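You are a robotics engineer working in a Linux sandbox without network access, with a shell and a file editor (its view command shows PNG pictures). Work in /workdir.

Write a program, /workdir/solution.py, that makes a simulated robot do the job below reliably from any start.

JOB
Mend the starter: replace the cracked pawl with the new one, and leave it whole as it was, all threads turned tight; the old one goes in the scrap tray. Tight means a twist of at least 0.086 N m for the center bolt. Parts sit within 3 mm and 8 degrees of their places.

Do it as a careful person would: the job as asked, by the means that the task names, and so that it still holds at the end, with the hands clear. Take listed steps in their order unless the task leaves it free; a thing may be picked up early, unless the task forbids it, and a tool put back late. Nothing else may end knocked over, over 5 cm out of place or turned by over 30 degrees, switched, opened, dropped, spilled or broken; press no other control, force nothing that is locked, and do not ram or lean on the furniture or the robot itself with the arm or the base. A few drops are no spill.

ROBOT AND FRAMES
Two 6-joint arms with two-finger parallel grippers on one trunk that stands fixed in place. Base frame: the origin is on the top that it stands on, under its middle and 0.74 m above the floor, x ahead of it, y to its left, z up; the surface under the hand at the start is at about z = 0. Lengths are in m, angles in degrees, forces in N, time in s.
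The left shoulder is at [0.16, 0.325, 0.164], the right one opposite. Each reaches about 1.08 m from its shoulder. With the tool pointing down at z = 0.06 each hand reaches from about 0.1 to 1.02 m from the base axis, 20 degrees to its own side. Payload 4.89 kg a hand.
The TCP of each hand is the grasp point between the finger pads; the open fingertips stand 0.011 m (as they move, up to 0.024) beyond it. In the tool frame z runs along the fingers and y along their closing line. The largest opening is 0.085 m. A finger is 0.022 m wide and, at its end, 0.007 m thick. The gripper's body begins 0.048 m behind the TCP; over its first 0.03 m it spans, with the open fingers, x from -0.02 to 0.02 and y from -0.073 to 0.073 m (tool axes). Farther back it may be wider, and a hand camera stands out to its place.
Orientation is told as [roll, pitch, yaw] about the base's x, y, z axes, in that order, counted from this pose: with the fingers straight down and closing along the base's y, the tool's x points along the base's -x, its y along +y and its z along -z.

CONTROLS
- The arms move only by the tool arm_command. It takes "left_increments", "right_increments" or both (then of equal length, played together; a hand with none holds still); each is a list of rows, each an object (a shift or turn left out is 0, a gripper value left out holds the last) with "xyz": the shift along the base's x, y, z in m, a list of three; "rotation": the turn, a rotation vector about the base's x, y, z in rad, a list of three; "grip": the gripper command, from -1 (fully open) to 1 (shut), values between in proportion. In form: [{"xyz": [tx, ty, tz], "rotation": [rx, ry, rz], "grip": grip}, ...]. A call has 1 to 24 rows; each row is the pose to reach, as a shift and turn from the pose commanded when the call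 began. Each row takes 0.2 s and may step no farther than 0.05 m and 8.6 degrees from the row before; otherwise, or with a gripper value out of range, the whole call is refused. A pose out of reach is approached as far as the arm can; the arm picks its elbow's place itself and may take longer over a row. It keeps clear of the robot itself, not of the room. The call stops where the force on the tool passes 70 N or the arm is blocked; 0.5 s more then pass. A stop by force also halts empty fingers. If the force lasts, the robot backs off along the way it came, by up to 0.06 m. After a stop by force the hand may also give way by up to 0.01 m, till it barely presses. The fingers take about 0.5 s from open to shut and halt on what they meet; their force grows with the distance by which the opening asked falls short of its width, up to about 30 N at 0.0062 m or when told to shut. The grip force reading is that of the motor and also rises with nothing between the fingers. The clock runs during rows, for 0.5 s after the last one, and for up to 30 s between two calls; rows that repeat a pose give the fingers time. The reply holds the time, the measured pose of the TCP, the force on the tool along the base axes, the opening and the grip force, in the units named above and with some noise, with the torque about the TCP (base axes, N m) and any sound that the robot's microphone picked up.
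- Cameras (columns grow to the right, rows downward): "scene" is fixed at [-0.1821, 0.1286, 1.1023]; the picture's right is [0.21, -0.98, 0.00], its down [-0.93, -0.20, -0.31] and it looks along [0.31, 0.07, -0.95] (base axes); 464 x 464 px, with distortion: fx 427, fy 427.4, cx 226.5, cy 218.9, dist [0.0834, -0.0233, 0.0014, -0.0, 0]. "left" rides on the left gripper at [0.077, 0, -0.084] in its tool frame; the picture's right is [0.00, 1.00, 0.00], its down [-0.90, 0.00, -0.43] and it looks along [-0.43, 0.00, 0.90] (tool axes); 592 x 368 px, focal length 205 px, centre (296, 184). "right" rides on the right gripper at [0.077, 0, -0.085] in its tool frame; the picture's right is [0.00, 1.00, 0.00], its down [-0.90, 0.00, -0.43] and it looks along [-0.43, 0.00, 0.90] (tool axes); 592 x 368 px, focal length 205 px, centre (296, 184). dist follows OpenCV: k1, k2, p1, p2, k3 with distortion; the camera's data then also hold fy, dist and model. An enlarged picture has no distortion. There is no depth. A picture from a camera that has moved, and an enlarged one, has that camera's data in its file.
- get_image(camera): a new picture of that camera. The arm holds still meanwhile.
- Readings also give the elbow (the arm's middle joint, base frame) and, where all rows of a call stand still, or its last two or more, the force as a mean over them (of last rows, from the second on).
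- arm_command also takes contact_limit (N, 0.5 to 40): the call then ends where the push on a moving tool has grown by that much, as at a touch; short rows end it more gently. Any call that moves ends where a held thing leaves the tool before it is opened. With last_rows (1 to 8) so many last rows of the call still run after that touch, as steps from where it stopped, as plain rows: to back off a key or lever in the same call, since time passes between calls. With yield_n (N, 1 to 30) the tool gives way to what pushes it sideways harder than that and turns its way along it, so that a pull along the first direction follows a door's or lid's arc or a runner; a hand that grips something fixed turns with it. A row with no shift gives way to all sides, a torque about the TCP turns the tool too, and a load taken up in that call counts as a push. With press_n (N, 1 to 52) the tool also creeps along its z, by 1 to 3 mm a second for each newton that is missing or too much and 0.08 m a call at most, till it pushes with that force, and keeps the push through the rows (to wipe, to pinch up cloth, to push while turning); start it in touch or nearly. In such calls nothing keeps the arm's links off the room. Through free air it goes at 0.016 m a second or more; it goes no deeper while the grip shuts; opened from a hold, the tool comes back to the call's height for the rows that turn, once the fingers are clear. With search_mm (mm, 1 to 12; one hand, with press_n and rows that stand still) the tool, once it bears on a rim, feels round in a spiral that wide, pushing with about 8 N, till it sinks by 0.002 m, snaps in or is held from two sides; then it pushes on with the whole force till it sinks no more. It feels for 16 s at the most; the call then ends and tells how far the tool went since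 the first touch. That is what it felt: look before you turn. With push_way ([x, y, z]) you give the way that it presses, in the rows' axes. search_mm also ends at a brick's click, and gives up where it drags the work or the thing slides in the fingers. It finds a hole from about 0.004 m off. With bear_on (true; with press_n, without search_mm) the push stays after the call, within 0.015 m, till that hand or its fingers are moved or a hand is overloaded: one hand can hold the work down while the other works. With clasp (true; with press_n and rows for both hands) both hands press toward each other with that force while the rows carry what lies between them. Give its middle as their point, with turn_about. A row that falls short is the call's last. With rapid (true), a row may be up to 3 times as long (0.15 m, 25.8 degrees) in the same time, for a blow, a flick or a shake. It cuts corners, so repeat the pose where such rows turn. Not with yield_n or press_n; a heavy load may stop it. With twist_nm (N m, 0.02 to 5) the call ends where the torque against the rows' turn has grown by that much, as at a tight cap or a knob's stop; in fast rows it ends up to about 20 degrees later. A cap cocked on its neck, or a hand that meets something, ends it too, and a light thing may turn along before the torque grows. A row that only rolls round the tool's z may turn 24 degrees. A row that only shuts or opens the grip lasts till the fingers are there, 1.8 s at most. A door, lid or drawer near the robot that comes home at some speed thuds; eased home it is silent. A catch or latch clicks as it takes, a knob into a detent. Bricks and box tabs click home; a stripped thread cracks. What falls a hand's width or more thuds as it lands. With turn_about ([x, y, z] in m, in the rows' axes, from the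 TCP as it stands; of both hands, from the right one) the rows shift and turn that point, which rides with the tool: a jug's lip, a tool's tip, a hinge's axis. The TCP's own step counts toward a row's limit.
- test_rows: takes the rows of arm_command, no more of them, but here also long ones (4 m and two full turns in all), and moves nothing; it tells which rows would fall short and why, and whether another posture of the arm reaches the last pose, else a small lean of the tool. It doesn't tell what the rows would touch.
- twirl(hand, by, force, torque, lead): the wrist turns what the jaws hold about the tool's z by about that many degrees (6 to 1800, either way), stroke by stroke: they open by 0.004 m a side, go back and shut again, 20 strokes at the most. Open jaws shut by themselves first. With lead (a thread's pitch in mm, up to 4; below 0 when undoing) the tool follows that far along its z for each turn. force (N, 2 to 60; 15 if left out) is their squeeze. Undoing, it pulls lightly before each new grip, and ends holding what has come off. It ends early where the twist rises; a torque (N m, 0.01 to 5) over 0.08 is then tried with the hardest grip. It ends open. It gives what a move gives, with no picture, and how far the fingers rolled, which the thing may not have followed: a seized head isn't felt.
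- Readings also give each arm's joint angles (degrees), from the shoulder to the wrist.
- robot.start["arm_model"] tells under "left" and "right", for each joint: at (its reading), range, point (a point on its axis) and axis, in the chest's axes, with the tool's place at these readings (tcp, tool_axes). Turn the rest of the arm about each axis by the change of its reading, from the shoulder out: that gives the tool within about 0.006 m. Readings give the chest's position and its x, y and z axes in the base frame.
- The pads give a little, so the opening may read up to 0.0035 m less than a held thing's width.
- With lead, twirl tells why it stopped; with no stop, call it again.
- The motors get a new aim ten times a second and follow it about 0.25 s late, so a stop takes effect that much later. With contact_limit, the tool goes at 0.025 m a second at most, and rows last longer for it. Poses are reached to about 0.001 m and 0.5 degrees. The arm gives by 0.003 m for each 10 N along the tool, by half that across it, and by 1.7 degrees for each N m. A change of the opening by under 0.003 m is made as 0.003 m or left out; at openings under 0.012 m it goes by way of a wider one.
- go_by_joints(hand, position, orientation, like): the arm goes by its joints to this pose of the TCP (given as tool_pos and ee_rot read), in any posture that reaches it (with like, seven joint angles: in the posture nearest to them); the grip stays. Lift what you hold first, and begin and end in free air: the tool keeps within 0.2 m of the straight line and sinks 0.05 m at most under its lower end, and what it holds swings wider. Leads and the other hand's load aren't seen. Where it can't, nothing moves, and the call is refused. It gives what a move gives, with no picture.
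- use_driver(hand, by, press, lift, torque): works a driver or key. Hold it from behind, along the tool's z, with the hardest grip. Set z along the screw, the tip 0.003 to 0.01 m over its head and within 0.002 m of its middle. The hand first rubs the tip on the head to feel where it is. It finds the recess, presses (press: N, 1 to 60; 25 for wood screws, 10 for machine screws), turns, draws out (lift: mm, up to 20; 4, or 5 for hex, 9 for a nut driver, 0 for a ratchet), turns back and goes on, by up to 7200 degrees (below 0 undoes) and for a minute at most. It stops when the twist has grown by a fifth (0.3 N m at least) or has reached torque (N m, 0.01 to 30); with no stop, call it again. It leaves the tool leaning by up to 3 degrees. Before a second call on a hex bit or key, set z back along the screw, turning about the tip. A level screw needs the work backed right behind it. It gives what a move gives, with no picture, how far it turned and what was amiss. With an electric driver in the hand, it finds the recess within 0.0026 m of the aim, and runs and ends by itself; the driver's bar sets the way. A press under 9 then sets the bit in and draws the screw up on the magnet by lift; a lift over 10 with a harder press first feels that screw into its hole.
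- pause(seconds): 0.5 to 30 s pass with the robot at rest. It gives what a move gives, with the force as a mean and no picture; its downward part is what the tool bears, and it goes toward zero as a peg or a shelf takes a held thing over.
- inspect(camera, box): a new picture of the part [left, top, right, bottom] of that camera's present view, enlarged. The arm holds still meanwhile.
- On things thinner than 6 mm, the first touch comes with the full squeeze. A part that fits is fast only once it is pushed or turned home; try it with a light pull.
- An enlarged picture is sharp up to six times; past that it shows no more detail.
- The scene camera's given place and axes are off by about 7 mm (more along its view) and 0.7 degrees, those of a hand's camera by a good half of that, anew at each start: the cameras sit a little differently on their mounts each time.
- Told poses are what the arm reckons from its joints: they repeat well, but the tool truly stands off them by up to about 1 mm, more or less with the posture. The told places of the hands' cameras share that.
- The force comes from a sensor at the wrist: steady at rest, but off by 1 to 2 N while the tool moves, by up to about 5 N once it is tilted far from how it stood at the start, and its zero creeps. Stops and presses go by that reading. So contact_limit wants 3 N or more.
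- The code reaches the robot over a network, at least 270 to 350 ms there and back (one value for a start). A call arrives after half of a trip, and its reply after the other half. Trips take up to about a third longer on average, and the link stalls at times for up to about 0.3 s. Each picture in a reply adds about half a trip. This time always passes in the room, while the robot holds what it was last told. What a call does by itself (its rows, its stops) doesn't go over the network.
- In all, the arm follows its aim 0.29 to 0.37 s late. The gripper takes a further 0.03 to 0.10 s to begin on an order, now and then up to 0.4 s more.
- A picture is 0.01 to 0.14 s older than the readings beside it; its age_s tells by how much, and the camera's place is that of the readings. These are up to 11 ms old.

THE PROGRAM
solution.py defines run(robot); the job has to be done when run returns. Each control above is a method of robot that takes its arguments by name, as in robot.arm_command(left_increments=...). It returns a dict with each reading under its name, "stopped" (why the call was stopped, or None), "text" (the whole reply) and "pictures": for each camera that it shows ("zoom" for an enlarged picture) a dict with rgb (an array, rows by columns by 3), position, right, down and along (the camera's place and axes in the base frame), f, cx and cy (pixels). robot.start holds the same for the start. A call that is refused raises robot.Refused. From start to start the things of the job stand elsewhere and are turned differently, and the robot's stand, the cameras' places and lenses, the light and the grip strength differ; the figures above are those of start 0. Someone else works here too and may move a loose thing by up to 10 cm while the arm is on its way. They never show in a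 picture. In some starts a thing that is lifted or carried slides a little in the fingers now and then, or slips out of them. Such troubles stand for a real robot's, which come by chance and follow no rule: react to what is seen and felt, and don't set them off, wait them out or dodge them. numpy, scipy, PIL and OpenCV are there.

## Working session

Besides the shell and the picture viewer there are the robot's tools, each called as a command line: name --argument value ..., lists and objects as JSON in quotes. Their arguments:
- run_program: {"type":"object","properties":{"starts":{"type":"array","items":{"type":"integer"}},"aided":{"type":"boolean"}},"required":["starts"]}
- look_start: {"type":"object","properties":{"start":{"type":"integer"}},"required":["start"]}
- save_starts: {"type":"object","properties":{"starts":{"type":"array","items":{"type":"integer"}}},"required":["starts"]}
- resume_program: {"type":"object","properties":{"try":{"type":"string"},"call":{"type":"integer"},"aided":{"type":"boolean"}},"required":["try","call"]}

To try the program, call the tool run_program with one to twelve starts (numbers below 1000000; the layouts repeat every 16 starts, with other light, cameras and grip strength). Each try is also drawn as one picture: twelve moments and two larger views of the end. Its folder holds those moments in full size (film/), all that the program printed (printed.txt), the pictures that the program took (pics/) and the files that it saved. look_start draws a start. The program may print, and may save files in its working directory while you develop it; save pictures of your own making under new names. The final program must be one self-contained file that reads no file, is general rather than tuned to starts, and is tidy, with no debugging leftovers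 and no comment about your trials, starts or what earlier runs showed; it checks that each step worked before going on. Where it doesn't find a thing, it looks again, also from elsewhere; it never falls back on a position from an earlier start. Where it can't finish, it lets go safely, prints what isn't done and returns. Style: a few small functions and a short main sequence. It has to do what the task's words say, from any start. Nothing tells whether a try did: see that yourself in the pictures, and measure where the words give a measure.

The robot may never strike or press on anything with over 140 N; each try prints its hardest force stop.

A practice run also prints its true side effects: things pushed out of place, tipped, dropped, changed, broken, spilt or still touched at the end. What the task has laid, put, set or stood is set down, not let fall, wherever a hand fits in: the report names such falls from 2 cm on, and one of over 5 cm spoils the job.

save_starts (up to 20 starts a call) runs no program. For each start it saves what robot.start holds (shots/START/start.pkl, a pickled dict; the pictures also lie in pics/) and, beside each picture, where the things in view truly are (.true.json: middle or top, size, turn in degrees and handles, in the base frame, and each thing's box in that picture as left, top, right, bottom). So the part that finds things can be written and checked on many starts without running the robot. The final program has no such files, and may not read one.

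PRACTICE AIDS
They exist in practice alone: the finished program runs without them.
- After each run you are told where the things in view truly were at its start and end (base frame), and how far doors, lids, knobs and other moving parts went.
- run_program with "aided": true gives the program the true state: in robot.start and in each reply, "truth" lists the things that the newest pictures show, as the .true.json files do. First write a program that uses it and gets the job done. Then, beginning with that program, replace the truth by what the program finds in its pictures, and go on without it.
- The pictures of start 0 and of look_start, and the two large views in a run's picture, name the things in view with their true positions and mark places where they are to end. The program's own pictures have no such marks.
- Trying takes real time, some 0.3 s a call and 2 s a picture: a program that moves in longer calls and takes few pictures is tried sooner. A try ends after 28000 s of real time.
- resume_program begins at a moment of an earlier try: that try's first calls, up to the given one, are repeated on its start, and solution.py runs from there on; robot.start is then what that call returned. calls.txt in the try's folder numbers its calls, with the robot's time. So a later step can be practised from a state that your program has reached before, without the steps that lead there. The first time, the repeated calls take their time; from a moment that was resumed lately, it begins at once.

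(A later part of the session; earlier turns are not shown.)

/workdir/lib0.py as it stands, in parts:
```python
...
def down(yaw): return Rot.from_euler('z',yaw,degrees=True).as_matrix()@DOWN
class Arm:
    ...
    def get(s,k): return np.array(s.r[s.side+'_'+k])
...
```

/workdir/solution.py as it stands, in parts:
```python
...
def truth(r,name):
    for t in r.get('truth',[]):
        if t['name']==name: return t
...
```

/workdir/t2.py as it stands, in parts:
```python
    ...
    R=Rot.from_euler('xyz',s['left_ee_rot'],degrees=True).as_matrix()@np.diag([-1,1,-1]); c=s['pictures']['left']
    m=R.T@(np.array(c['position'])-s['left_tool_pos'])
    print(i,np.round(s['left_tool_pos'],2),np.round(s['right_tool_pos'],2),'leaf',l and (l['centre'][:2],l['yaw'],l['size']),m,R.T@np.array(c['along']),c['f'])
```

View /workdir/m.png

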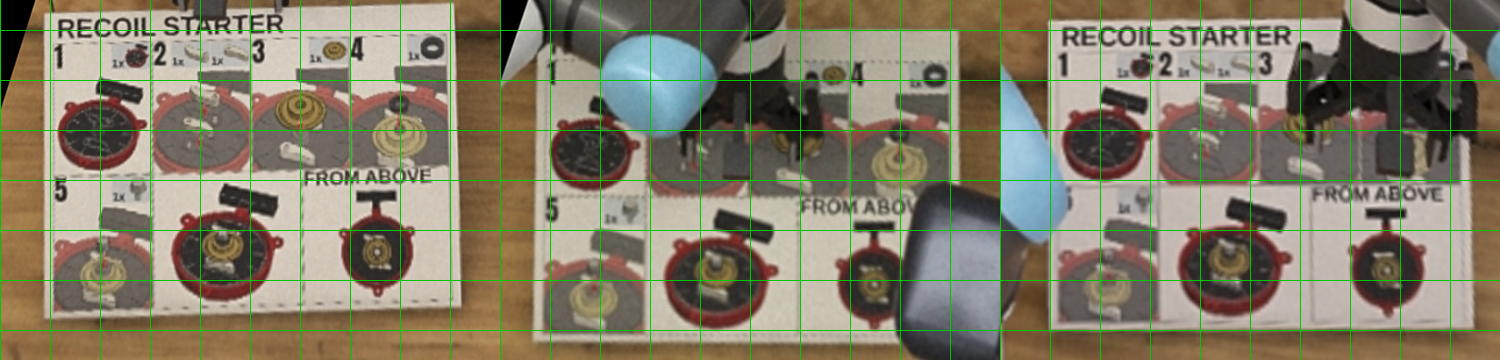

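View /workdir/m2.png

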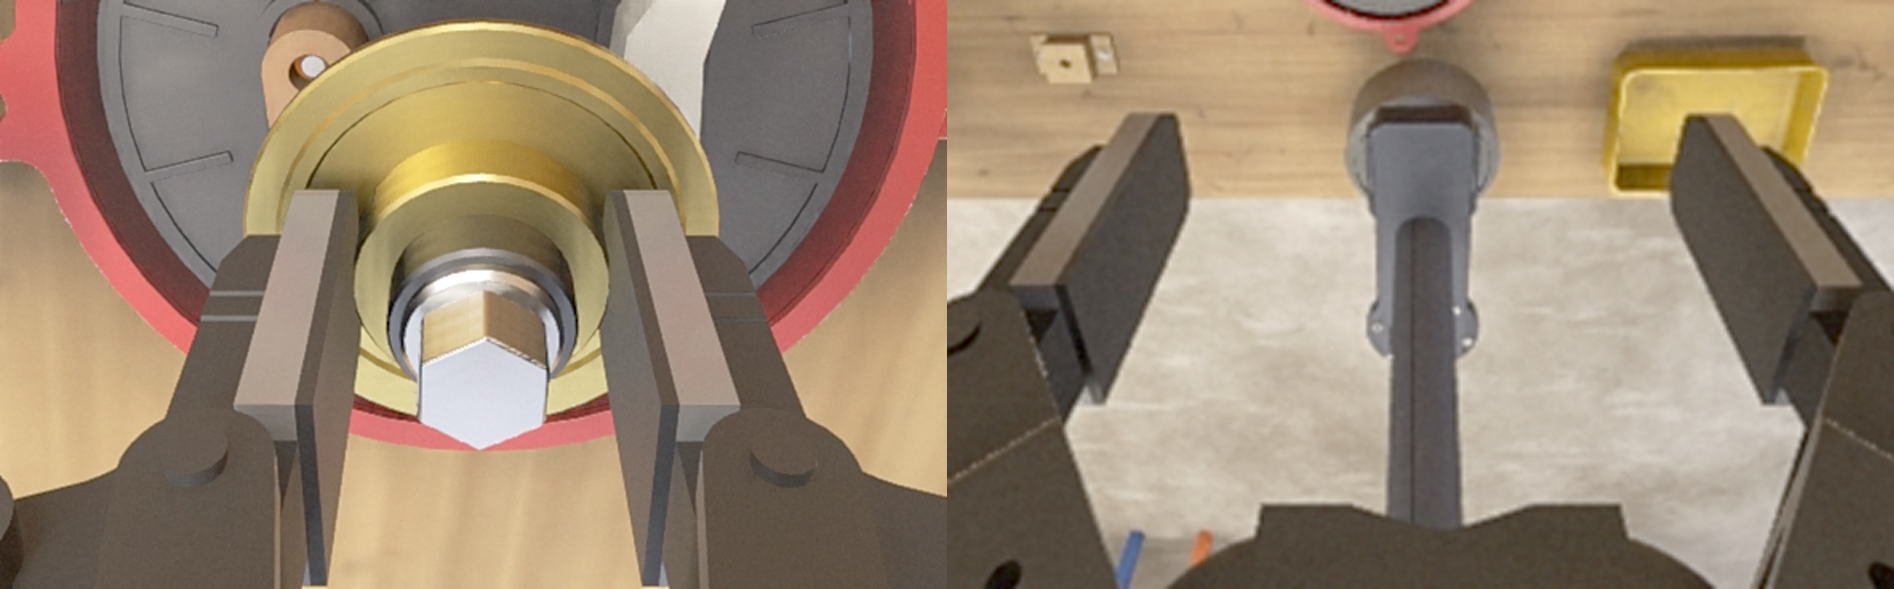

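```bash
mkdir -p /workdir/src; cd /workdir/src; cat > a_geo.py <<'E'
"""Replaces the cracked pawl of a recoil starter.

Poses are 4 x 4 matrices in the base frame. A hand's frame stands upright at the TCP: y is the
closing line, the fingers point along -z and the camera rides on the -x side.
"""
import itertools

import cv2
import numpy as np
from numpy.linalg import inv, norm
from scipy.spatial import ConvexHull
from scipy.spatial.transform import Rotation

MM = 0.001


class Trouble(Exception):
    """A step did not work out."""


# ---------------------------------------------------------------- geometry

def pose(x=0.0, y=0.0, z=0.0, yaw=0.0, pitch=0.0, roll=0.0):
    T = np.eye(4)
    T[:3, :3] = Rotation.from_euler('xyz', [roll, pitch, yaw], degrees=True).as_matrix()
    T[:3, 3] = x, y, z
    return T


def apply(T, points):
    return points @ T[:3, :3].T + T[:3, 3]


def yaw_of(T):
    return np.degrees(np.arctan2(T[1, 0], T[0, 0]))


def wrap(angle, period=360):
    return (angle + period / 2) % period - period / 2


def apart(A, B):
    return norm(A[:2, 3] - B[:2, 3])


def circle(radius, n=24, centre=(0, 0), start=0, span=360):
    angles = np.radians(start + np.linspace(0, span, n, endpoint=span < 360))
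    return centre + radius * np.c_[np.cos(angles), np.sin(angles)]


def box(x0, x1, y0, y1):
    return np.array([(x0, y0), (x1, y0), (x1, y1), (x0, y1)], float)


def at(outline, z):
    """A flat outline at height z, from mm to m."""
    return np.c_[outline, np.full(len(outline), z)] * MM


def loop(outline, z):
    return at(np.vstack([outline, outline[:1]]), z)


def prism(outline, bottom, top):
    return np.vstack([at(outline, bottom), at(outline, top)])


def disc(radius, z, centre=(0, 0)):
    """A circle as a chain of chords whose middles lie on it."""
    n = int(12 + 1.2 * radius)
    return loop(circle(radius / np.cos(np.pi / n), n, centre), z)


class Shape:
    """A thing as the edges that show in pictures and the convex solids that hide edges."""

    def __init__(self, lines, solids, spacing=2 * MM):
        points, ways = [], []
        for a, b in itertools.chain(*(zip(line, line[1:]) for line in lines)):
            n = max(1, int(norm(b - a) / spacing))
            points += [a + (b - a) * (i + 0.5) / n for i in range(n)]
            ways += [(b - a) / norm(b - a)] * n
        self.points, self.ways = np.array(points), np.array(ways)
        self.corners = np.vstack(solids)
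        self.solids = [np.unique(ConvexHull(s).equations.round(6), axis=0) for s in solids]

    def hides(self, T, points, eye):
        """Which of the points the shape, standing at T, hides from the eye."""
        points, eye = apply(inv(T), points), apply(inv(T), eye)
        hidden = np.zeros(len(points), bool)
        for planes in self.solids:
            height = points @ planes[:, :3].T + planes[:, 3] + 0.15 * MM
            climb = (eye - points) @ planes[:, :3].T + 1e-12
            enter = np.where(climb < 0, -height / climb, 0).max(1, initial=0)
            leave = np.where(climb > 0, -height / climb, 1).min(1, initial=1)
            hidden |= enter < leave
        return hidden

    def distance(self, T, points):
        """About how far outside the shape the points lie."""
        points = apply(inv(T), points)
        return np.min([(points @ s[:, :3].T + s[:, 3]).max(-1) for s in self.solids], 0)


E
cat > b_shapes.py <<'E'
# ---------------------------------------------------------------- the things (outlines in mm)

def starter_shape():
    lines = [disc(64.7, 29.5), disc(59, 26), disc(9.7, 38), disc(5.2, 54)]
    for angle in (-90, 30, 150):
        ear = circle(77, 1, start=angle)[0]
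        lines += [disc(3.3, 29.5, ear), at(circle(9, 7, ear, angle - 80, 160), 29.5),
                  at(circle(70, 30, (0, 0), angle + 12, 96), 29.5)]
    return Shape(lines, [prism(circle(70), 0, 26), prism(circle(9.7), 26, 38),
                         prism(circle(5.2), 38, 54)])


def pawl_shape():
    heel = np.vstack([[(23.9, 5.0)], circle(7.05, 10, (0, 0), 90, 180), [(19.4, -6.2)]])
    toe = np.array([(19.4, -6.2), (30.9, -8.7), (36.4, -8.2), (36.7, -7.5), (35, -2.1), (23.9, 5)])
    outline = np.vstack([heel[1:], toe[1:]])
    lines = [line for z in (0, 12) for line in (loop(outline, z), disc(3.1, z))]
    lines += [prism([corner], 0, 12) for corner in toe[[2, 4, 5]]]
    return Shape(lines, [prism(heel, 0, 12), prism(toe, 0, 12)], 1.5 * MM)


def tray_shape():
    rim = np.vstack([circle(10, 4, (55 * x, 40 * y), start, 90)
                     for x, y, start in [(1, 1, 0), (-1, 1, 90), (-1, -1, 180), (1, -1, 270)]])
    return Shape([loop(rim, 30), loop(rim - 3 * np.sign(rim), 30)], [prism(rim, 0, 4)], 5 * MM)


STARTER, PAWL, TRAY = starter_shape(), pawl_shape(), tray_shape()
PLATE = Shape([disc(29, 2.5), disc(25, 2.5), disc(22.3, 2.5), disc(15, 12)],
              [prism(circle(29), 0, 2.5), prism(circle(15), 2.5, 12)])
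WASHER = Shape([disc(10.5, 0), disc(10.5, 7.5)], [prism(circle(10.5), 0, 7.5)])
BOLT = Shape([loop(circle(7.5, 6), 9.5), disc(9, 1.5)],
             [prism(circle(7.5, 6), 1.5, 9.5), prism(circle(9), 0, 1.5), prism(circle(3), -18, 0)],
             1 * MM)
LEAFLET = Shape([], [np.vstack([at(box(-210, 210, 0, 193), 0), at(box(-210, 210, 130, 140), 265)])])


def finger_reach(width):
    """How far the fingertips stand beyond the TCP."""
    return np.interp(width, [0, 0.013, 0.03, 0.045, 0.06, 0.073, 0.085],
                     [0.024, 0.0243, 0.0235, 0.0218, 0.0189, 0.0152, 0.0107])


def fingers_shape(width):
    lines, solids = [], [prism(box(-37, 37, -40, 40), 48, 120)]
    inner, tip = width / MM / 2, -finger_reach(width) / MM
    for side in (-1, 1):
        pad = box(-11, 11, side * inner, side * (inner + 7.5))
        lines += [loop(pad, tip), at(pad[[3, 0, 1]], tip + 37.5)]
        lines += [prism([corner], tip, tip + 37.5) for corner in pad]
        solids += [prism(pad, tip, tip + 37.5),
                   prism(box(-8, 8, side * (inner + 7.5), side * (inner + 16)), tip + 8, 48),
                   prism(box(-19, 19, side * (inner + 8), side * (inner + 35)), tip + 38, 60)]
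    return Shape(lines, solids)


# What each thing looks like from afar: (colour, points at which it shows that colour).
PRINTS = np.vstack([circle(38, 8, (-25, 68)), circle(26, 6, (130, 72))]) * MM
BORDER = np.array([(x, 7) for x in range(-195, 196, 39)]
                  + [(x, y) for x in (65, 195) for y in (40, 80, 120)]) * MM
LOOKS = {
    STARTER: [('red', at(circle(67), 28)), ('dark', at(circle(48, 12), 26)),
              ('wood', at(circle(105, 12), 0))],
    TRAY: [('yellow', at(np.vstack([circle(20, 6), circle(45, 12)]), 15)),
           ('wood', at(circle(105, 12), 0))],
    PAWL: [('white', at(np.vstack([[(0, 0)], circle(4, 4)]), 8)), ('wood', at(circle(36, 16), 0))],
    LEAFLET: [('white', BORDER @ [(1, 0, 0), (0, 0.45, 0.89)]),
              ('ink', PRINTS @ [(1, 0, 0), (0, 0.45, 0.89)]),
              ('wood', at([(x, -14) for x in range(-195, 196, 39)], 0))],
}


E
cat > c_vision.py <<'E'
# ---------------------------------------------------------------- seeing

class View:
    """A picture with its camera. `screens` lists the (shape, pose) that stand in the way."""

    def __init__(self, picture, mount=np.eye(4), screens=()):
        self.rgb, self.screens = np.float32(picture['rgb']), list(screens)
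        axes = np.transpose([picture[key] for key in ('right', 'down', 'along')])
        self.camera = pose(*picture['position'])
        self.camera[:3, :3] = Rotation.from_matrix(axes).as_matrix()
        self.camera = self.camera @ mount
        self.eye = self.camera[:3, 3]
        lens = [(picture['f'], 0, picture['cx'] - 0.5),
                (0, picture.get('fy', picture['f']), picture['cy'] - 0.5), (0, 0, 1)]
        self.matrix = np.float32(lens @ inv(self.camera)[:3])

    def project(self, points):
        q = apply(self.matrix, points)
        return q[..., :2] / np.maximum(q[..., 2:], 1e-3)

    def shows(self, points):
        uv = self.project(points)
        return ((uv > 2) & (uv < np.array(self.rgb.shape[1::-1]) - 3)).all(-1)

    def read(self, image, points):
        """The image's values where the points appear; 0 outside the picture."""
        uv = np.float32(self.project(points))
        flat = uv.reshape(-1, 2)
        flat = np.pad(flat, ((0, -len(flat) % 1000), (0, 0))).reshape(-1, 1000, 2)
        values = cv2.remap(image, flat, None, cv2.INTER_LINEAR)
        return values.ravel()[:uv.size // 2].reshape(uv.shape[:-1])

    def edges(self, shape, T, others=()):
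        """The shape's edge points that show when it stands at T, and their normals in the picture."""
        points = apply(T, shape.points)
        keep = self.shows(points)
        for screen, place in [(shape, T), *self.screens, *others]:
            keep &= ~screen.hides(place, points, self.eye)
        points, ways = points[keep], shape.ways[keep] @ T[:3, :3].T
        along = self.project(points + ways * MM) - self.project(points)
        return points, along[:, ::-1] * (1, -1) / (norm(along, axis=1, keepdims=True) + 1e-9)

    def colours(self, wood=None):
        """Maps from 0 to 1 of the colours that matter, judged against that of the bench."""
        if wood is None:
            bench = at(list(itertools.product(range(-50, 260, 10), range(-300, 300, 10))), 0)
            u, v = self.project(bench[self.shows(bench)]).astype(int).T
            warm = self.rgb[v, u][self.rgb[v, u, 0] > 1.3 * self.rgb[v, u, 2] + 10]
            wood = np.median(warm, 0)
        r, g, b = np.log((self.rgb + 8) / (wood + 8)).transpose(2, 0, 1)

        def ramp(x, a, b):
            return np.clip((x - a) / (b - a), 0, 1)

        red, dark = ramp(r - g, 0.2, 0.5), ramp(g, -0.3, -0.6) * ramp(b - r, 0.1, 0.3)
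        return {'red': red, 'dark': dark, 'ink': np.maximum(red, ramp(g, -0.3, -0.6)),
                'yellow': ramp(g - b, 0.25, 0.5),
                'white': ramp(b - r, 0.2, 0.45) * ramp(g, -0.15, 0.1),
                'wood': ramp(abs(r - g), 0.2, 0.1) * ramp(abs(g - b), 0.35, 0.2)
                * ramp(abs(r - b), 0.4, 0.25)}


def grid(centre, half, step):
    offsets = np.arange(-half, half + step / 2, step)
    return np.float32([(centre[0] + x, centre[1] + y, 0) for x in offsets for y in offsets])


def spot(view, shape):
    """Where on the bench the picture's colours best match the thing's looks: (score, pose)."""
    maps, best = view.colours(), (0, None)
    places = grid((0.1, 0), 0.42, 0.012 if shape is LEAFLET else 0.004)
    for yaw in range(0, 360, 4 if shape is LEAFLET else 360):
        left, score = places, np.ones(len(places))
        for colour, points in LOOKS[shape]:
            score = score * view.read(maps[colour], left[:, None] + apply(pose(yaw=yaw), points)).mean(1)
            left, score = left[score >= best[0]], score[score >= best[0]]
            if not len(left):
                break
        else:
            best = score.max(), pose(*left[score.argmax()], yaw)
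    return best


def nearest_edges(view, points, normals, reach):
    """For each point, how many pixels along its normal the picture has an edge, and how clear it is."""
    steps = np.arange(-np.ceil(reach) - 1.5, np.ceil(reach) + 2, 0.5)
    uv = np.float32(view.project(points)[:, None] + normals[:, None] * steps[:, None])
    profile = cv2.remap(cv2.GaussianBlur(view.rgb, (0, 0), 0.7), uv, None, cv2.INTER_CUBIC,
                        borderMode=cv2.BORDER_REPLICATE)
    slope = norm(np.diff(np.sqrt(np.maximum(profile, 0) + 5), axis=1), axis=2) * 2
    left, mid, right = slope[:, :-2], slope[:, 1:-1], slope[:, 2:]
    offsets = steps[1:-2] + 0.25 + 0.25 * (left - right) / np.minimum(left - 2 * mid + right, -1e-6)
    clear = np.clip((mid - 0.1) / 0.3, 0, 1) * (mid >= np.maximum(left, right))
    pick = np.arange(len(mid)), (clear * np.sqrt(mid) * np.exp(-(offsets / reach) ** 2)).argmax(1)
    return np.clip(offsets[pick], -99, 99), clear[pick]


def fit(view, shape, T, slack, frame=None, others=()):
    """Moves the shape from T until its edges lie on the picture's: (share of edges that do, pose).

    slack: how far off T may be in x, y, z, yaw, pitch and roll of `frame` (upright if left out).
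    """
    frame = pose(*T[:3, 3], yaw_of(T)) if frame is None else frame
    slack, x, start = np.array(slack, float), np.zeros(6), inv(frame) @ T
    scale = view.matrix[0, :3] @ view.camera[:3, 0] / norm(T[:3, 3] - view.eye)
    for reach in np.geomspace(np.clip(1.5 * slack[0] * scale, 3, 25), 2, 10):
        points, normals = view.edges(shape, T, others)
        if len(points) < 12:
            return 0, T
        offsets, clear = nearest_edges(view, points, normals, reach)
        local, uv = apply(inv(frame @ pose(*x * slack)), points), view.project(points)
        slopes = np.transpose([((view.project(apply(frame @ pose(*(x + d) * slack), local)) - uv)
                                * normals).sum(1) * 10 for d in np.eye(6) / 10])
        weights = clear / (1 + (2 * offsets / reach) ** 2) * 400 / reach ** 2 / len(points)
        x += np.linalg.solve(slopes.T * weights @ slopes + np.eye(6), slopes.T * weights @ offsets - x)
        T = frame @ pose(*x * slack) @ start
    return np.mean(clear * (abs(offsets) < 1 + 0.15 * MM * scale)), T


def search(view, shape, rests, centre, half, others=(), step=1.5 * MM):
    """The likeliest poses of the shape within `half` of the centre; rests: how it may lie, at the origin."""
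    scale = view.matrix[0, :3] @ view.camera[:3, 0] / norm(centre - view.eye)
    smooth = cv2.GaussianBlur(np.sqrt(view.rgb + 5), (0, 0), 1)
    dx, dy = (cv2.Sobel(smooth, -1, *order, scale=1 / 8) for order in ((1, 0), (0, 1)))
    whole, maps = np.hypot(norm(dx, axis=2), norm(dy, axis=2)) + 1e-6, []
    for c, s in circle(1, 16)[:8]:
        across = norm(c * dx + s * dy, axis=2)
        clear = np.clip((across - 0.08) / 0.25, 0, 1) * (across / whole) ** 8
        size = 1 + 2 * int(step * scale / 2)
        maps.append(cv2.blur(cv2.dilate(np.float32(clear), np.ones((size, size))), (size, size)))
    places, found = grid((0, 0), half, step), []
    for rest in rests:
        T = pose(*centre[:2]) @ rest
        points, normals = view.edges(shape, T, others)
        some = slice(None, None, 1 + len(points) // 70)
        points, ways = np.float32(points[some]), np.degrees(np.arctan2(*normals[some].T[::-1]))
        bins = np.round(ways / 22.5) % 8
        score = sum(view.read(maps[k], places[:, None] + points[bins == k]).sum(1)
                    for k in range(8) if k in bins) / max(len(points), 1)
        found.append((np.max(score), pose(*places[np.argmax(score)]) @ T))
    return [T for _, T in sorted(found, key=lambda item: -item[0])]


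E
cd ..; cat > dev.py <<'E'
import json,glob,pickle,time
exec(''.join(open('/workdir/src/'+f).read() for f in ['a_geo.py','b_shapes.py','c_vision.py']))
np.set_printoptions(precision=4,suppress=True,linewidth=160)
def load(f):
    f=f.replace('.png','').replace('.json','')
    c=json.load(open(f+'.json')); c['rgb']=cv2.imread(f+'.png')[:,:,::-1].copy()
    if 'dist' in c:
        K=np.array([[c['f'],0,c['cx']-.5],[0,c['fy'],c['cy']-.5],[0,0,1]]); c['rgb']=cv2.undistort(c['rgb'],K,np.array(c['dist']))
    return c
def things(i):
    th={}
    for f in glob.glob(f'/workdir/shots/{i}/pics/*.true.json'):
        for t in json.load(open(f))['things']: th[t['name']]=t
    return th
def six(T):
    e=Rotation.from_matrix(T[:3,:3]).as_euler('xyz',degrees=True); return np.round(np.r_[T[:3,3]*1000,e[::-1]],2)
def draw(view,items,z=2,others=()):
    im=cv2.resize(view.rgb[:,:,::-1].astype('uint8'),None,fx=z,fy=z,interpolation=cv2.INTER_CUBIC)
    for sh,T in items:
        p,n=view.edges(sh,T,[o for o in list(items)+list(others) if o[1] is not T])
        if not len(p): continue
        o,c=nearest_edges(view,p,n,2)
        for (u,v),oo,cc in zip(view.project(p),o,c): cv2.circle(im,(int((u+.5)*z),int((v+.5)*z)),1,(0,255,0) if cc>.5 and abs(oo)<1.3 else (255,0,255),-1)
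    return im
def mont(ims,cols,out='/workdir/m.png'):
    h=max(i.shape[0] for i in ims); w=max(i.shape[1] for i in ims); m=np.zeros(((len(ims)+cols-1)//cols*h,cols*w,3),np.uint8)
    for k,i in enumerate(ims): m[k//cols*h:k//cols*h+i.shape[0],k%cols*w:k%cols*w+i.shape[1]]=i
    cv2.imwrite(out,m)
E
cat > t4.py <<'E'
from dev import *
for i in range(32):
    v=View(load(f'shots/{i}/pics/000_scene')); th=things(i); out=[]; t=time.time()
    for sh,n in [(STARTER,'center bolt'),(TRAY,'scrap'),(PAWL,'new pawl'),(LEAFLET,'recoil starter leaflet')]:
        s,T=spot(v,sh); q=th.get(n) or things((i+16)%32).get(n)
        if sh is LEAFLET: T=T@pose(0,0.0965)
        e=np.round((T[:2,3]-(q.get('centre') or q['top'])[:2])*1000) if q else np.round(T[:2,3],2)
        out.append(f'{s:.2f} {e}'+(f' yaw {wrap(yaw_of(T)-(q["yaw"] if q else 0)):.0f}' if sh is LEAFLET else ''))
    print(i,' | '.join(out),round(time.time()-t,1))
E
python t4.py
```

```text
0 0.90 [ -0. -13.] | 0.46 [ 21. -10.] | 1.00 [ 2. -9.] | 0.70 [-4. -2.] yaw 1 0.8
1 0.65 [ 3. 16.] | 0.78 [ 5. 28.] | 1.00 [-3. 10.] | 0.60 [-3. 23.] yaw -1 0.8
2 0.98 [-4.  1.] | 0.74 [ -7. -28.] | 1.00 [-6. -2.] | 0.48 [-0.27 -0.14] yaw 88 0.7
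3 0.50 [ -6. -13.] | 0.90 [-27. -22.] | 1.00 [-12. -24.] | 0.23 [-0.19 -0.26] yaw 88 0.7
4 0.85 [ 5. -2.] | 0.88 [  9. -16.] | 1.00 [10. -1.] | 0.58 [15. 12.] yaw 1 0.7
5 0.42 [-12.   3.] | 0.46 [ 1. 36.] | 1.00 [-4. -1.] | 0.66 [1. 8.] yaw -1 0.8
6 1.00 [-22.  -8.] | 0.89 [-23.  10.] | 1.00 [-26. -17.] | 0.47 [-0.19 -0.14] yaw 92 0.8
7 0.48 [22. -1.] | 0.99 [ -7. -10.] | 1.00 [ 10. -12.] | 0.41 [-0.24 -0.21] yaw 80 0.7
8 0.80 [11. -9.] | 0.44 [23. 12.] | 1.00 [ 12. -15.] | 0.66 [16. 12.] yaw 4 0.7
9 0.90 [-3.  5.] | 0.89 [-11.  22.] | 1.00 [-7. -3.] | 0.34 [-0.24 -0.06] yaw 88 0.8
10 0.72 [18. -4.] | 0.97 [ 21. -14.] | 1.00 [10. -5.] | 0.29 [ 17. -14.] yaw 0 0.7
11 0.25 [-11.  12.] | 0.85 [-23. -10.] | 1.00 [-4. -3.] | 0.37 [-0.3  -0.18] yaw 96 0.5
12 0.71 [16.  3.] | 0.95 [  9. -10.] | 0.87 [ 17. -16.] | 0.34 [-0.21 -0.26] yaw 100 0.6
13 0.76 [-5. -7.] | 0.94 [-15.   6.] | 1.00 [-21.  -2.] | 0.53 [-0.22 -0.06] yaw 88 0.6
14 0.72 [ 2. 16.] | 0.99 [-15.   6.] | 1.00 [-4.  8.] | 0.34 [-0.2  -0.26] yaw 88 0.6
15 0.96 [-5. -4.] | 0.97 [-7.  6.] | 0.92 [-0. -9.] | 0.48 [-0.2  -0.04] yaw 100 0.6
16 0.70 [4. 3.] | 0.71 [ 21. -18.] | 1.00 [-2.  3.] | 0.58 [-3. 15.] yaw -3 0.6
17 0.68 [-1. -4.] | 0.58 [ 1. 24.] | 1.00 [ -3. -10.] | 0.71 [-3. -1.] yaw -1 0.6
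18 1.00 [16.  5.] | 0.81 [  5. -12.] | 1.00 [2. 6.] | 0.65 [-0.25 -0.14] yaw 88 0.7
19 0.49 [-2. 23.] | 0.97 [-3. 42.] | 1.00 [-4. 12.] | 0.31 [-0.19 -0.21] yaw 84 0.7
20 0.40 [1. 6.] | 0.89 [  1. -16.] | 0.91 [18. -1.] | 0.69 [ 3. 12.] yaw 1 0.7
21 0.65 [ -4. -21.] | 0.78 [-3. -4.] | 1.00 [-12. -21.] | 0.52 [ -9. -21.] yaw 3 0.7
22 0.79 [-10. -12.] | 0.95 [-11.   6.] | 0.97 [-10. -21.] | 0.53 [-0.18 -0.14] yaw 92 0.6
23 0.58 [-10.  -1.] | 0.99 [-27. -14.] | 1.00 [-10.  -8.] | 0.46 [-0.28 -0.24] yaw 80 0.5
24 0.58 [-13.   7.] | 0.56 [-13. -16.] | 0.68 [184. 485.] | 0.54 [-20.  11.] yaw -4 0.6
25 1.00 [9. 1.] | 0.89 [ 5. 22.] | 0.79 [ 9. 13.] | 0.45 [-0.22 -0.06] yaw 88 0.6
26 0.34 [-6. 16.] | 0.97 [ 1. 34.] | 1.00 [-14.  15.] | 0.32 [-263.  -58.] yaw 120 0.7
27 0.95 [1. 4.] | 0.67 [-3. 22.] | 1.00 [-0.  1.] | 0.56 [-0.28 -0.18] yaw 92 0.6
28 0.66 [20. 23.] | 0.97 [21. 22.] | 0.85 [21. 16.] | 0.43 [-0.2  -0.23] yaw 96 0.6
29 0.52 [  7. -11.] | 0.97 [5. 2.] | 1.00 [ -5. -10.] | 0.47 [-0.21 -0.08] yaw 88 0.6
30 0.65 [ -2. -16.] | 0.98 [-11. -14.] | 1.00 [ -8. -16.] | 0.43 [-0.21 -0.28] yaw 88 0.6
31 0.90 [-9. 16.] | 0.92 [-15.  42.] | 0.99 [-12.  11.] | 0.47 [-0.21 -0.  ] yaw 100 0.6
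```

```bash
cd /workdir; cat > t5.py <<'E'
from dev import *
ims=[]
for i in (24,26,3):
    v=View(load(f'shots/{i}/pics/000_scene')); m=v.colours()
    ims.append(v.rgb[:,:,::-1].astype('uint8'))
    ims.append((np.dstack([m['white'],m['wood'],m['ink']])*255).astype('uint8'))
mont(ims,4)
E
python t5.py
```

```text
(no output)
```

View /workdir/m.png

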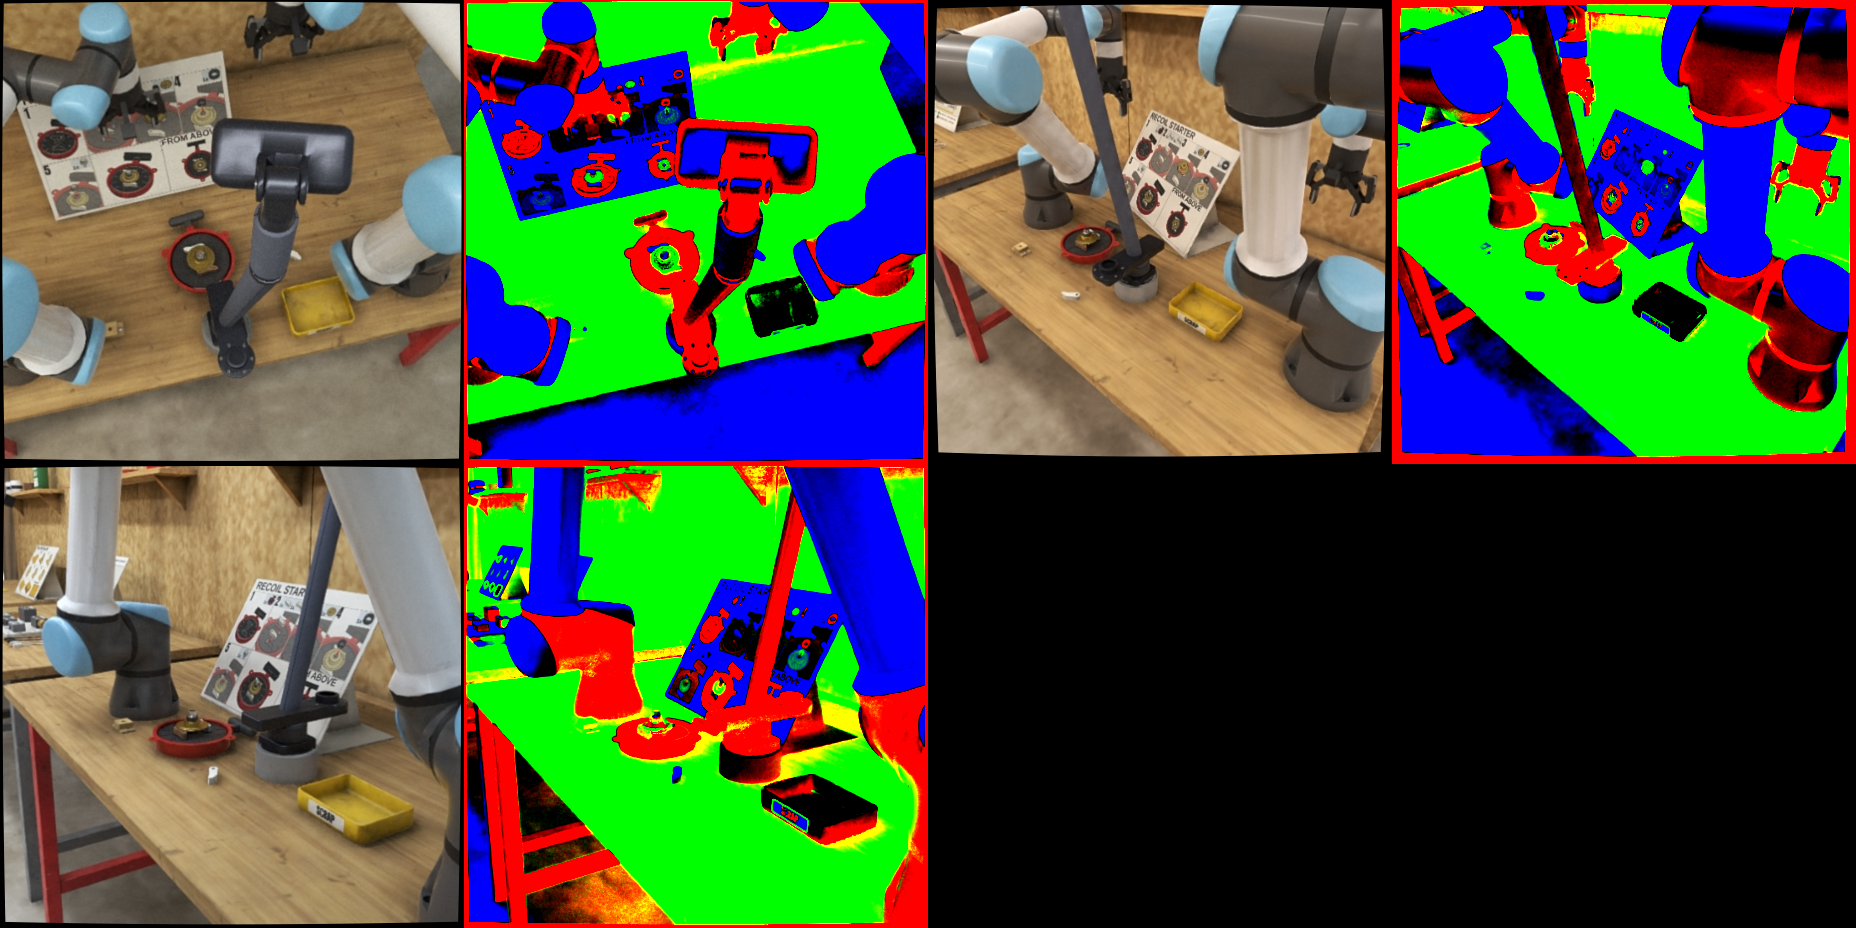

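```bash
cd /workdir/src; cat > d_hand.py <<'E'
# ---------------------------------------------------------------- moving

CARRY_Z = 0.115     # the fingertips and what they hold pass over the starter at this TCP height
HIGH_Z = 0.32       # and over the leaflet at this one
# Balls (x, y, z, radius) that wrap the hand, in its frame.
HAND_BALLS = np.array([(0, -0.04, 0, 0.02), (0, 0.04, 0, 0.02), (0, -0.045, 0.06, 0.035),
                       (0, 0.045, 0.06, 0.035), (-0.077, 0, 0.095, 0.035), (0, 0, 0.15, 0.045),
                       (0, 0, 0.25, 0.05)])


class Hand:
    """One arm. For planning, its upright poses are (bearing, radius, z, twist) about its base."""

    def __init__(self, robot, name, places):
        self.robot, self.name, self.places = robot, name, places
        self.side = 1 if name == 'left' else -1
        self.base = np.array([0.06, 0.42 * self.side])
        self.home = pose(0.15, 0.88 * self.side, HIGH_Z + 0.03, 90 * self.side)
        self.mount, self.held_width = np.eye(4), None
        self.note(robot.start)

    def note(self, reply):
        self.reply, self.width = reply, reply[self.name + '_gripper_width']
        self.pose = pose(*reply[self.name + '_tool_pos'], *reply[self.name + '_ee_rot'][::-1])
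        if self.held_width and self.width < self.held_width - 4 * MM:
            self.held_width = None
            raise Trouble('a part slipped out of the fingers')
        return reply['stopped']

    def rows(self, poses):
        turns = Rotation.from_matrix([T[:3, :3] @ self.pose[:3, :3].T for T in poses]).as_rotvec()
        return {self.name + '_increments': [{'xyz': (T - self.pose)[:3, 3].tolist(), 'rotation': turn.tolist()}
                                            for T, turn in zip(poses, turns)]}

    def follow(self, poses, **options):
        """Goes through the poses; returns why it stopped short, if it did."""
        for i in range(0, len(poses), 22):
            if self.note(self.robot.arm_command(**self.rows(poses[i:i + 22]), **options)):
                return self.reply['stopped']
            if norm((poses[i:i + 22][-1] - self.pose)[:3, 3]) > 0.01:
                return 'out of reach'

    def line(self, goal, step):
        shift = (goal - self.pose)[:3, 3]
        turn = Rotation.from_matrix(goal[:3, :3] @ self.pose[:3, :3].T).as_rotvec()
        n = int(max(norm(shift) / step, np.degrees(norm(turn)) / 7)) + 1
        poses = np.repeat([self.pose], n, 0)
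        shares = np.arange(1, n + 1)[:, None] / n
        poses[:, :3, 3] += shares * shift
        poses[:, :3, :3] = Rotation.from_rotvec(shares * turn).as_matrix() @ self.pose[:3, :3]
        return poses

    def go(self, goal, exact=False):
        """Moves straight to the goal through free air."""
        for _ in range(4 if exact else 1):
            if self.follow(self.line(goal, 0.015 if self.held_width else 0.04)):
                raise Trouble('the arm was held up')
            if norm((goal - self.pose)[:3, 3]) < 0.15 * MM:
                break

    def feel(self, goal, limit=5):
        """Moves gently to the goal or to the first touch; returns the way left."""
        self.follow(self.line(goal, 3 * MM), contact_limit=limit)
        return norm((goal - self.pose)[:3, 3])

    def rise(self, z):
        if self.pose[2, 3] < z:
            self.go(pose(z=z - self.pose[2, 3]) @ self.pose)

    def jaws(self, width):
        self.held_width = None
        rows = [{'grip': float(np.clip(1 - 2 * width / 0.085, -1, 1))}]
        self.note(self.robot.arm_command(**{self.name + '_increments': rows}))
        return self.width

    def config(self, T):
        x, y = T[:2, 3] - self.base
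        spot = np.array([np.degrees(np.arctan2(y, x)), np.hypot(x, y), T[2, 3], 0])
        spot[3] = wrap(yaw_of(T) - self.spread(spot)[1])
        return spot

    def spread(self, configs):
        """The TCP's places and the headings of the arm's plane at these configurations."""
        bearing, radius, z, _ = np.moveaxis(configs, -1, 0)
        x, y = radius * np.cos(np.radians(bearing)), radius * np.sin(np.radians(bearing))
        heading = bearing + self.side * np.degrees(np.arcsin(np.minimum(0.133 / radius, 1)))
        return np.stack([x + self.base[0], y + self.base[1], z], -1), heading

    def crowding(self, configs):
        """A cost for being near the leaflet, the robot's pole, its own base or a shelf."""
        tcp, heading = self.spread(configs)
        arm = np.array([(-0.1, 0.127 * self.side, 0.242, 0.065), (-0.25, 0.127 * self.side, 0.33, 0.05)])
        cost = (np.maximum(0.23 - configs[..., 1], 0) / 0.02) ** 2
        for balls, yaw in ((HAND_BALLS, heading + configs[..., 3]), (arm, heading)):
            c, s = np.cos(np.radians(yaw))[..., None], np.sin(np.radians(yaw))[..., None]
            bx, by, bz, radius = balls.T
            points = tcp[..., None, :] + np.stack([c * bx - s * by, s * bx + c * by, bz + 0 * c], -1)
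            x, y, z = np.moveaxis(points, -1, 0)
            pole = np.hypot(x - np.clip(x, -0.09, np.where(z < 0.15, 0.05, 0)), y) - 0.035
            shelf = np.maximum(0.52 - z, 0.36 - abs(x))
            cost += (np.maximum(0.04 + radius - pole, 0) ** 2).sum(-1) / 0.02 ** 2
            cost += (np.clip(radius - shelf, 0, 0.04) ** 2).sum(-1) / 0.04 ** 2
            if LEAFLET in self.places:
                gap = LEAFLET.distance(self.places[LEAFLET], points) - radius
                cost += (np.maximum(0.035 - gap, 0) ** 2).sum(-1) / 0.004 ** 2
        return cost

    def routes(self, goal):
        """Ways to the goal, best first: up, across by at most one waypoint, and down."""
        start, end = self.config(self.pose), self.config(goal)
        first, last = (np.r_[c[:2], max(c[2], CARRY_Z), c[3]] for c in (start, end))
        ways = []
        for z in (0, 0.2, HIGH_Z):
            a, b = (np.maximum(c, (-999, 0, z, -999)) for c in (first, last))
            middle = (a + b) / 2
            vias = [self.config(pose(x, y * self.side, middle[2]))
                    for x in (0.12, 0.16, 0.2, 0.26) for y in (-0.12, 0, 0.12, 0.24)]
            ways += [[start, a, np.r_[via[:3], twist], b, end] for via in [middle] + vias
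                     for twist in (a[3], middle[3], b[3], -120, 0, 120)]
        ways = np.array(ways)
        shares = np.linspace(0, 1, 9)[1:, None]
        dense = (ways[:, :-1, None] * (1 - shares) + ways[:, 1:, None] * shares).reshape(len(ways), -1, 4)
        steps = np.diff(dense, axis=1, prepend=ways[:, :1])
        length = norm(steps * (0.007, 1, 1, 0.001), axis=2)
        cost = (length * (1 + 5 * dense[..., 2] * bool(self.held_width) + self.crowding(dense))).sum(1)
        return ways[np.argsort(cost)]

    def poses(self, way, step, turn):
        configs = [way[0]]
        for a, b in zip(way, way[1:]):
            swing = np.diff(self.spread(np.array([a, b]))[1])[0]
            length = norm((b - a)[:3] * (np.radians(max(a[1], b[1])), 1, 1))
            n = int(np.ceil(max(length / step, (abs(b[3] - a[3]) + abs(swing)) / turn) - 1e-3))
            configs += list(np.linspace(a, b, n + 1)[1:])
        configs = np.array(configs[1:] or configs)
        return [pose(*tcp, heading + c[3]) for tcp, heading, c in zip(*self.spread(configs), configs)]

    def route(self, goal, then=(), tries=4):
        """A way that the robot can follow to the goal and on through `then`, or None."""
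        if abs(self.config(goal)[3]) > 170:
            return None
        for way in self.routes(goal)[:tries ** 2:tries]:
            rows = self.rows(self.poses(way, 0.16, 45)[-24 + len(then):] + list(then))
            if 'every row is in reach' in self.robot.test_rows(**rows)['text']:
                return way

    def travel(self, goal):
        way = self.route(goal)
        if way is None or self.follow(self.poses(way, 0.02 if self.held_width else 0.045, 7.5)):
            raise Trouble('no way there')

    def look(self, point=None, half=0.06):
        """A picture from the hand's camera; with a point, enlarged to show `half` around it."""
        screens = [(fingers_shape(self.width), self.pose)]
        if point is None:
            return View(self.robot.get_image(camera=self.name)['pictures'][self.name], self.mount, screens)
        x, y, z = apply(inv(self.pose @ CAMERA), point)
        h = np.clip(204.7 * half / z, 31, 184)
        w = h * 592 / 368
        u, v = np.clip(296 + 204.7 * x / z, w, 592 - w), np.clip(184 + 204.7 * y / z, h, 368 - h)
        reply = self.robot.inspect(camera=self.name, box=[float(k) for k in (u - w, v - h, u + w, v + h)])
        return View(reply['pictures']['zoom'], self.mount, screens)


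CAMERA = pose(-0.077, 0, 0.0845, 90, 0, 154.5)


E
cd ..; python - <<'E'
from dev import *
exec(open('src/d_hand.py').read())
print(CAMERA)
print(np.diag([-1,1,-1])@np.array([[0,1,0],[-.903,0,-.43],[-.43,0,.903]]).T)
E
```

```text
[[ 0.      0.9026  0.4305 -0.077 ]
 [ 1.     -0.     -0.      0.    ]
 [ 0.      0.4305 -0.9026  0.0845]
 [ 0.      0.      0.      1.    ]]
[[ 0.     0.903  0.43 ]
 [ 1.     0.     0.   ]
 [ 0.     0.43  -0.903]]
```

```bash
cd /workdir; python - <<'E'
s=open('src/d_hand.py').read()
a=s.index('    def config(self, T):'); b=s.index('    def route(self, goal')
new='''    def heading(self, ways):
        """The direction of the arm's plane when the TCP is at these places."""
        x, y = ways[..., 0] - 0.06, ways[..., 1] - 0.42 * self.side
        return np.degrees(np.arctan2(y, x) + self.side * np.arcsin(np.minimum(0.133 / np.hypot(x, y), 1)))

    def config(self, T):
        return np.r_[T[:3, 3], wrap(yaw_of(T) - self.heading(T[:3, 3]))]

    def crowding(self, configs):
        """A cost for being near the leaflet, the robot's pole, the arm's own base or a wall shelf."""
        heading = self.heading(configs)
        arm = np.array([(-0.1, 0.127 * self.side, 0.242, 0.065), (-0.25, 0.127 * self.side, 0.33, 0.05)])
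        from_base = norm(configs[..., :2] - (0.06, 0.42 * self.side), axis=-1)
        cost = (np.maximum(0.235 - from_base, 0) / 0.01) ** 2
        for balls, yaw in ((HAND_BALLS, heading + configs[..., 3]), (arm, heading)):
            c, s = np.cos(np.radians(yaw))[..., None], np.sin(np.radians(yaw))[..., None]
            bx, by, bz, radius = balls.T
            points = configs[..., None, :3] + np.stack([c * bx - s * by, s * bx + c * by, bz + 0 * c], -1)
            x, y, z = np.moveaxis(points, -1, 0)
            pole = np.hypot(x - np.clip(x, -0.09, np.where(z < 0.15, 0.05, 0)), y) - 0.035
            wall = np.where(z + radius > 0.5, 0.35, 0.42) - abs(x)
            near = (np.maximum(radius + 0.04 - pole, 0) ** 2 + np.maximum(radius - wall, 0) ** 2) / 0.02 ** 2
            if LEAFLET in self.places:
                gap = LEAFLET.distance(self.places[LEAFLET], points) - radius
                near += (np.maximum(0.035 - gap, 0) / 0.004) ** 2
            cost += near.sum(-1)
        return cost

    def routes(self, goal):
        """Ways to the goal, best first: up, across by at most one waypoint, and down."""
        start, end, ways = self.config(self.pose), self.config(goal), []
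        for z in (CARRY_Z, 0.2, HIGH_Z) if LEAFLET in self.places else (HIGH_Z,):
            a, b = (np.r_[c[:2], max(c[2], z), c[3]] for c in (start, end))
            middle = (a + b) / 2
            vias = [(x, y * self.side) for x in (0.12, 0.16, 0.2, 0.25, 0.3) for y in (-0.12, 0, 0.12, 0.35)]
            ways += [[start, a, np.r_[via, middle[2], twist], b, end] for via in [middle[:2]] + vias
                     for twist in (a[3], middle[3], b[3], -120, 0, 120)]
        ways = np.array(ways)
        shares = np.linspace(0, 1, 9)[1:, None]
        dense = (ways[:, :-1, None] * (1 - shares) + ways[:, 1:, None] * shares).reshape(len(ways), -1, 4)
        length = norm(np.diff(dense, axis=1, prepend=ways[:, :1]) * (1, 1, 1, 0.001), axis=2)
        cost = (length * (1 + 5 * dense[..., 2] * bool(self.held_width) + self.crowding(dense))).sum(1)
        return ways[np.argsort(cost)]

    def poses(self, way, step, turn):
        """Poses along the way, at most `step` and `turn` apart."""
        fine = np.vstack([np.linspace(a, b, 60) for a, b in zip(way, way[1:])])
        fine[:, 3] += self.heading(fine)
        moves = np.diff(fine, axis=0, prepend=fine[:1])
        clock = np.cumsum(np.maximum(norm(moves[:, :3], axis=1) / step, abs(moves[:, 3]) / turn))
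        legs = np.r_[0, clock[59::60]]
        ticks = np.concatenate([np.linspace(a, b, int(b - a + 1.99))[1:] for a, b in zip(legs, legs[1:])])
        return [pose(*(np.interp(t, clock, column) for column in fine.T)) for t in np.r_[ticks, legs[-1]]]

'''
s=s[:a]+new+s[b:]
s=s.replace("        self.base = np.array([0.06, 0.42 * self.side])\n","").replace("pose(0.15, 0.88 * self.side, HIGH_Z + 0.03, 90 * self.side)","pose(0.27, 0.86 * self.side, HIGH_Z, 90 * self.side)")
s=s.replace("(bearing, radius, z, twist) about its base","(x, y, z, twist of the wrist)").replace("HIGH_Z = 0.32","HIGH_Z = 0.33")
open('src/d_hand.py','w').write(s)
E
cat > src/dbg.py <<'E'


# ================= development only
import json as _json, time as _time
def six(T):
    e=Rotation.from_matrix(T[:3,:3]).as_euler('xyz',degrees=True); return np.round(np.r_[T[:3,3]*1000,e[::-1]],1).tolist()
class Spy:
    def __init__(s,robot):
        s.robot=robot; s.start=robot.start; s.Refused=robot.Refused; s.n=0; s.log={}; s.last=dict(robot.start); s.truth={}; s.take(robot.start)
    def take(s,r):
        for t in r.get('truth',[]) or []: s.truth[t['name']]=t
    def __getattr__(s,name):
        f=getattr(s.robot,name)
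        def g(**k):
            r=f(**k); s.n+=1; s.take(r)
            if name!='test_rows': s.last.update({a:b for a,b in r.items() if a.startswith(('left_','right_','clock'))})
            if name in('inspect','get_image'):
                c=k['camera']
                if c!='scene':
                    s.log[s.n]={'cam':c,'pos':list(s.last[c+'_tool_pos']),'rot':list(s.last[c+'_ee_rot']),'w':s.last[c+'_gripper_width']}
                    _json.dump(s.log,open('views.json','w'))
            elif name!='test_rows' and r.get('stopped'): print('   [%d] stop:'%s.n,str(r['stopped'])[:110])
            return r
        return g
E
cat > e2.py <<'E'
def run(robot):
    robot=Spy(robot); places={}
    hands=[Hand(robot,n,places) for n in('left','right')]
    for h in sorted(hands,key=lambda h:-h.side*h.pose[1,3]):
        x,y,z=h.pose[:3,3]
        h.go(pose(min(x,0.3),y,z)); h.rise(HIGH_Z); h.travel(h.home)
    views=[View(robot.inspect(camera='scene',box=[0,0,464,464])['pictures']['zoom'])]
    st=spot(views[0],STARTER)[1]
    h=hands[int(st[1,3]>0)]; h.jaws(0)
    for yaw in (180,90*h.side,0,-90*h.side):
        h.travel(pose(0.22,0,HIGH_Z,yaw)); views.append(h.look())
    for sh,n in [(STARTER,'center bolt'),(TRAY,'scrap'),(PAWL,'new pawl'),(LEAFLET,'recoil starter leaflet')]:
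        q=robot.truth.get(n); out=[]; res=[spot(v,sh) for v in views]
        for s,T in res:
            if T is None: continue
            if sh is LEAFLET: T=T@pose(0,0.0965)
            out.append('%.2f %s'%(s,np.round((T[:2,3]-(q.get('centre') or q['top'])[:2])*1000) if q else np.round(T[:2,3],2)))
        print(n,' | '.join(out)); places[sh]=max(res,key=lambda r:r[0])[1]
    c=np.array(robot.truth['center bolt']['centre']); print('bolt',c,robot.truth['center bolt']['yaw'])
    h.jaws(0.06)
    for k,yaw in enumerate(h.heading(c)+np.array([150,90,30,-30,-90,-150])*h.side):
        T=pose(c[0],c[1],0.12,yaw)@pose(0.03*(k%2))
        try: h.travel(T); h.look(c,0.085)
        except Trouble as e: print(yaw,e)
    h.travel(pose(0.2,0.1*h.side,0.2,180))
    for w in (0.085,0.07,0.055,0.03,0.013):
        h.jaws(w); h.look(apply(h.pose,np.array([0,0,0.0])),0.035 if w>0.05 else 0.028)
    print(robot.test_rows(**h.rows([pose(0.1,0,0.2,180),pose(0.0,0,0.2,180),pose(0.2,0,0.2,180)]))['text'])
    h.travel(h.home)
    print('calls',robot.n,robot.last['clock'])
E
cat > mk.sh <<'E'
cd /workdir; cat src/a_geo.py src/b_shapes.py src/c_vision.py src/d_hand.py "$@" > solution.py; python -c "import ast;ast.parse(open('solution.py').read())"
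E
sh mk.sh src/dbg.py e2.py
```

```text
(no output)
```

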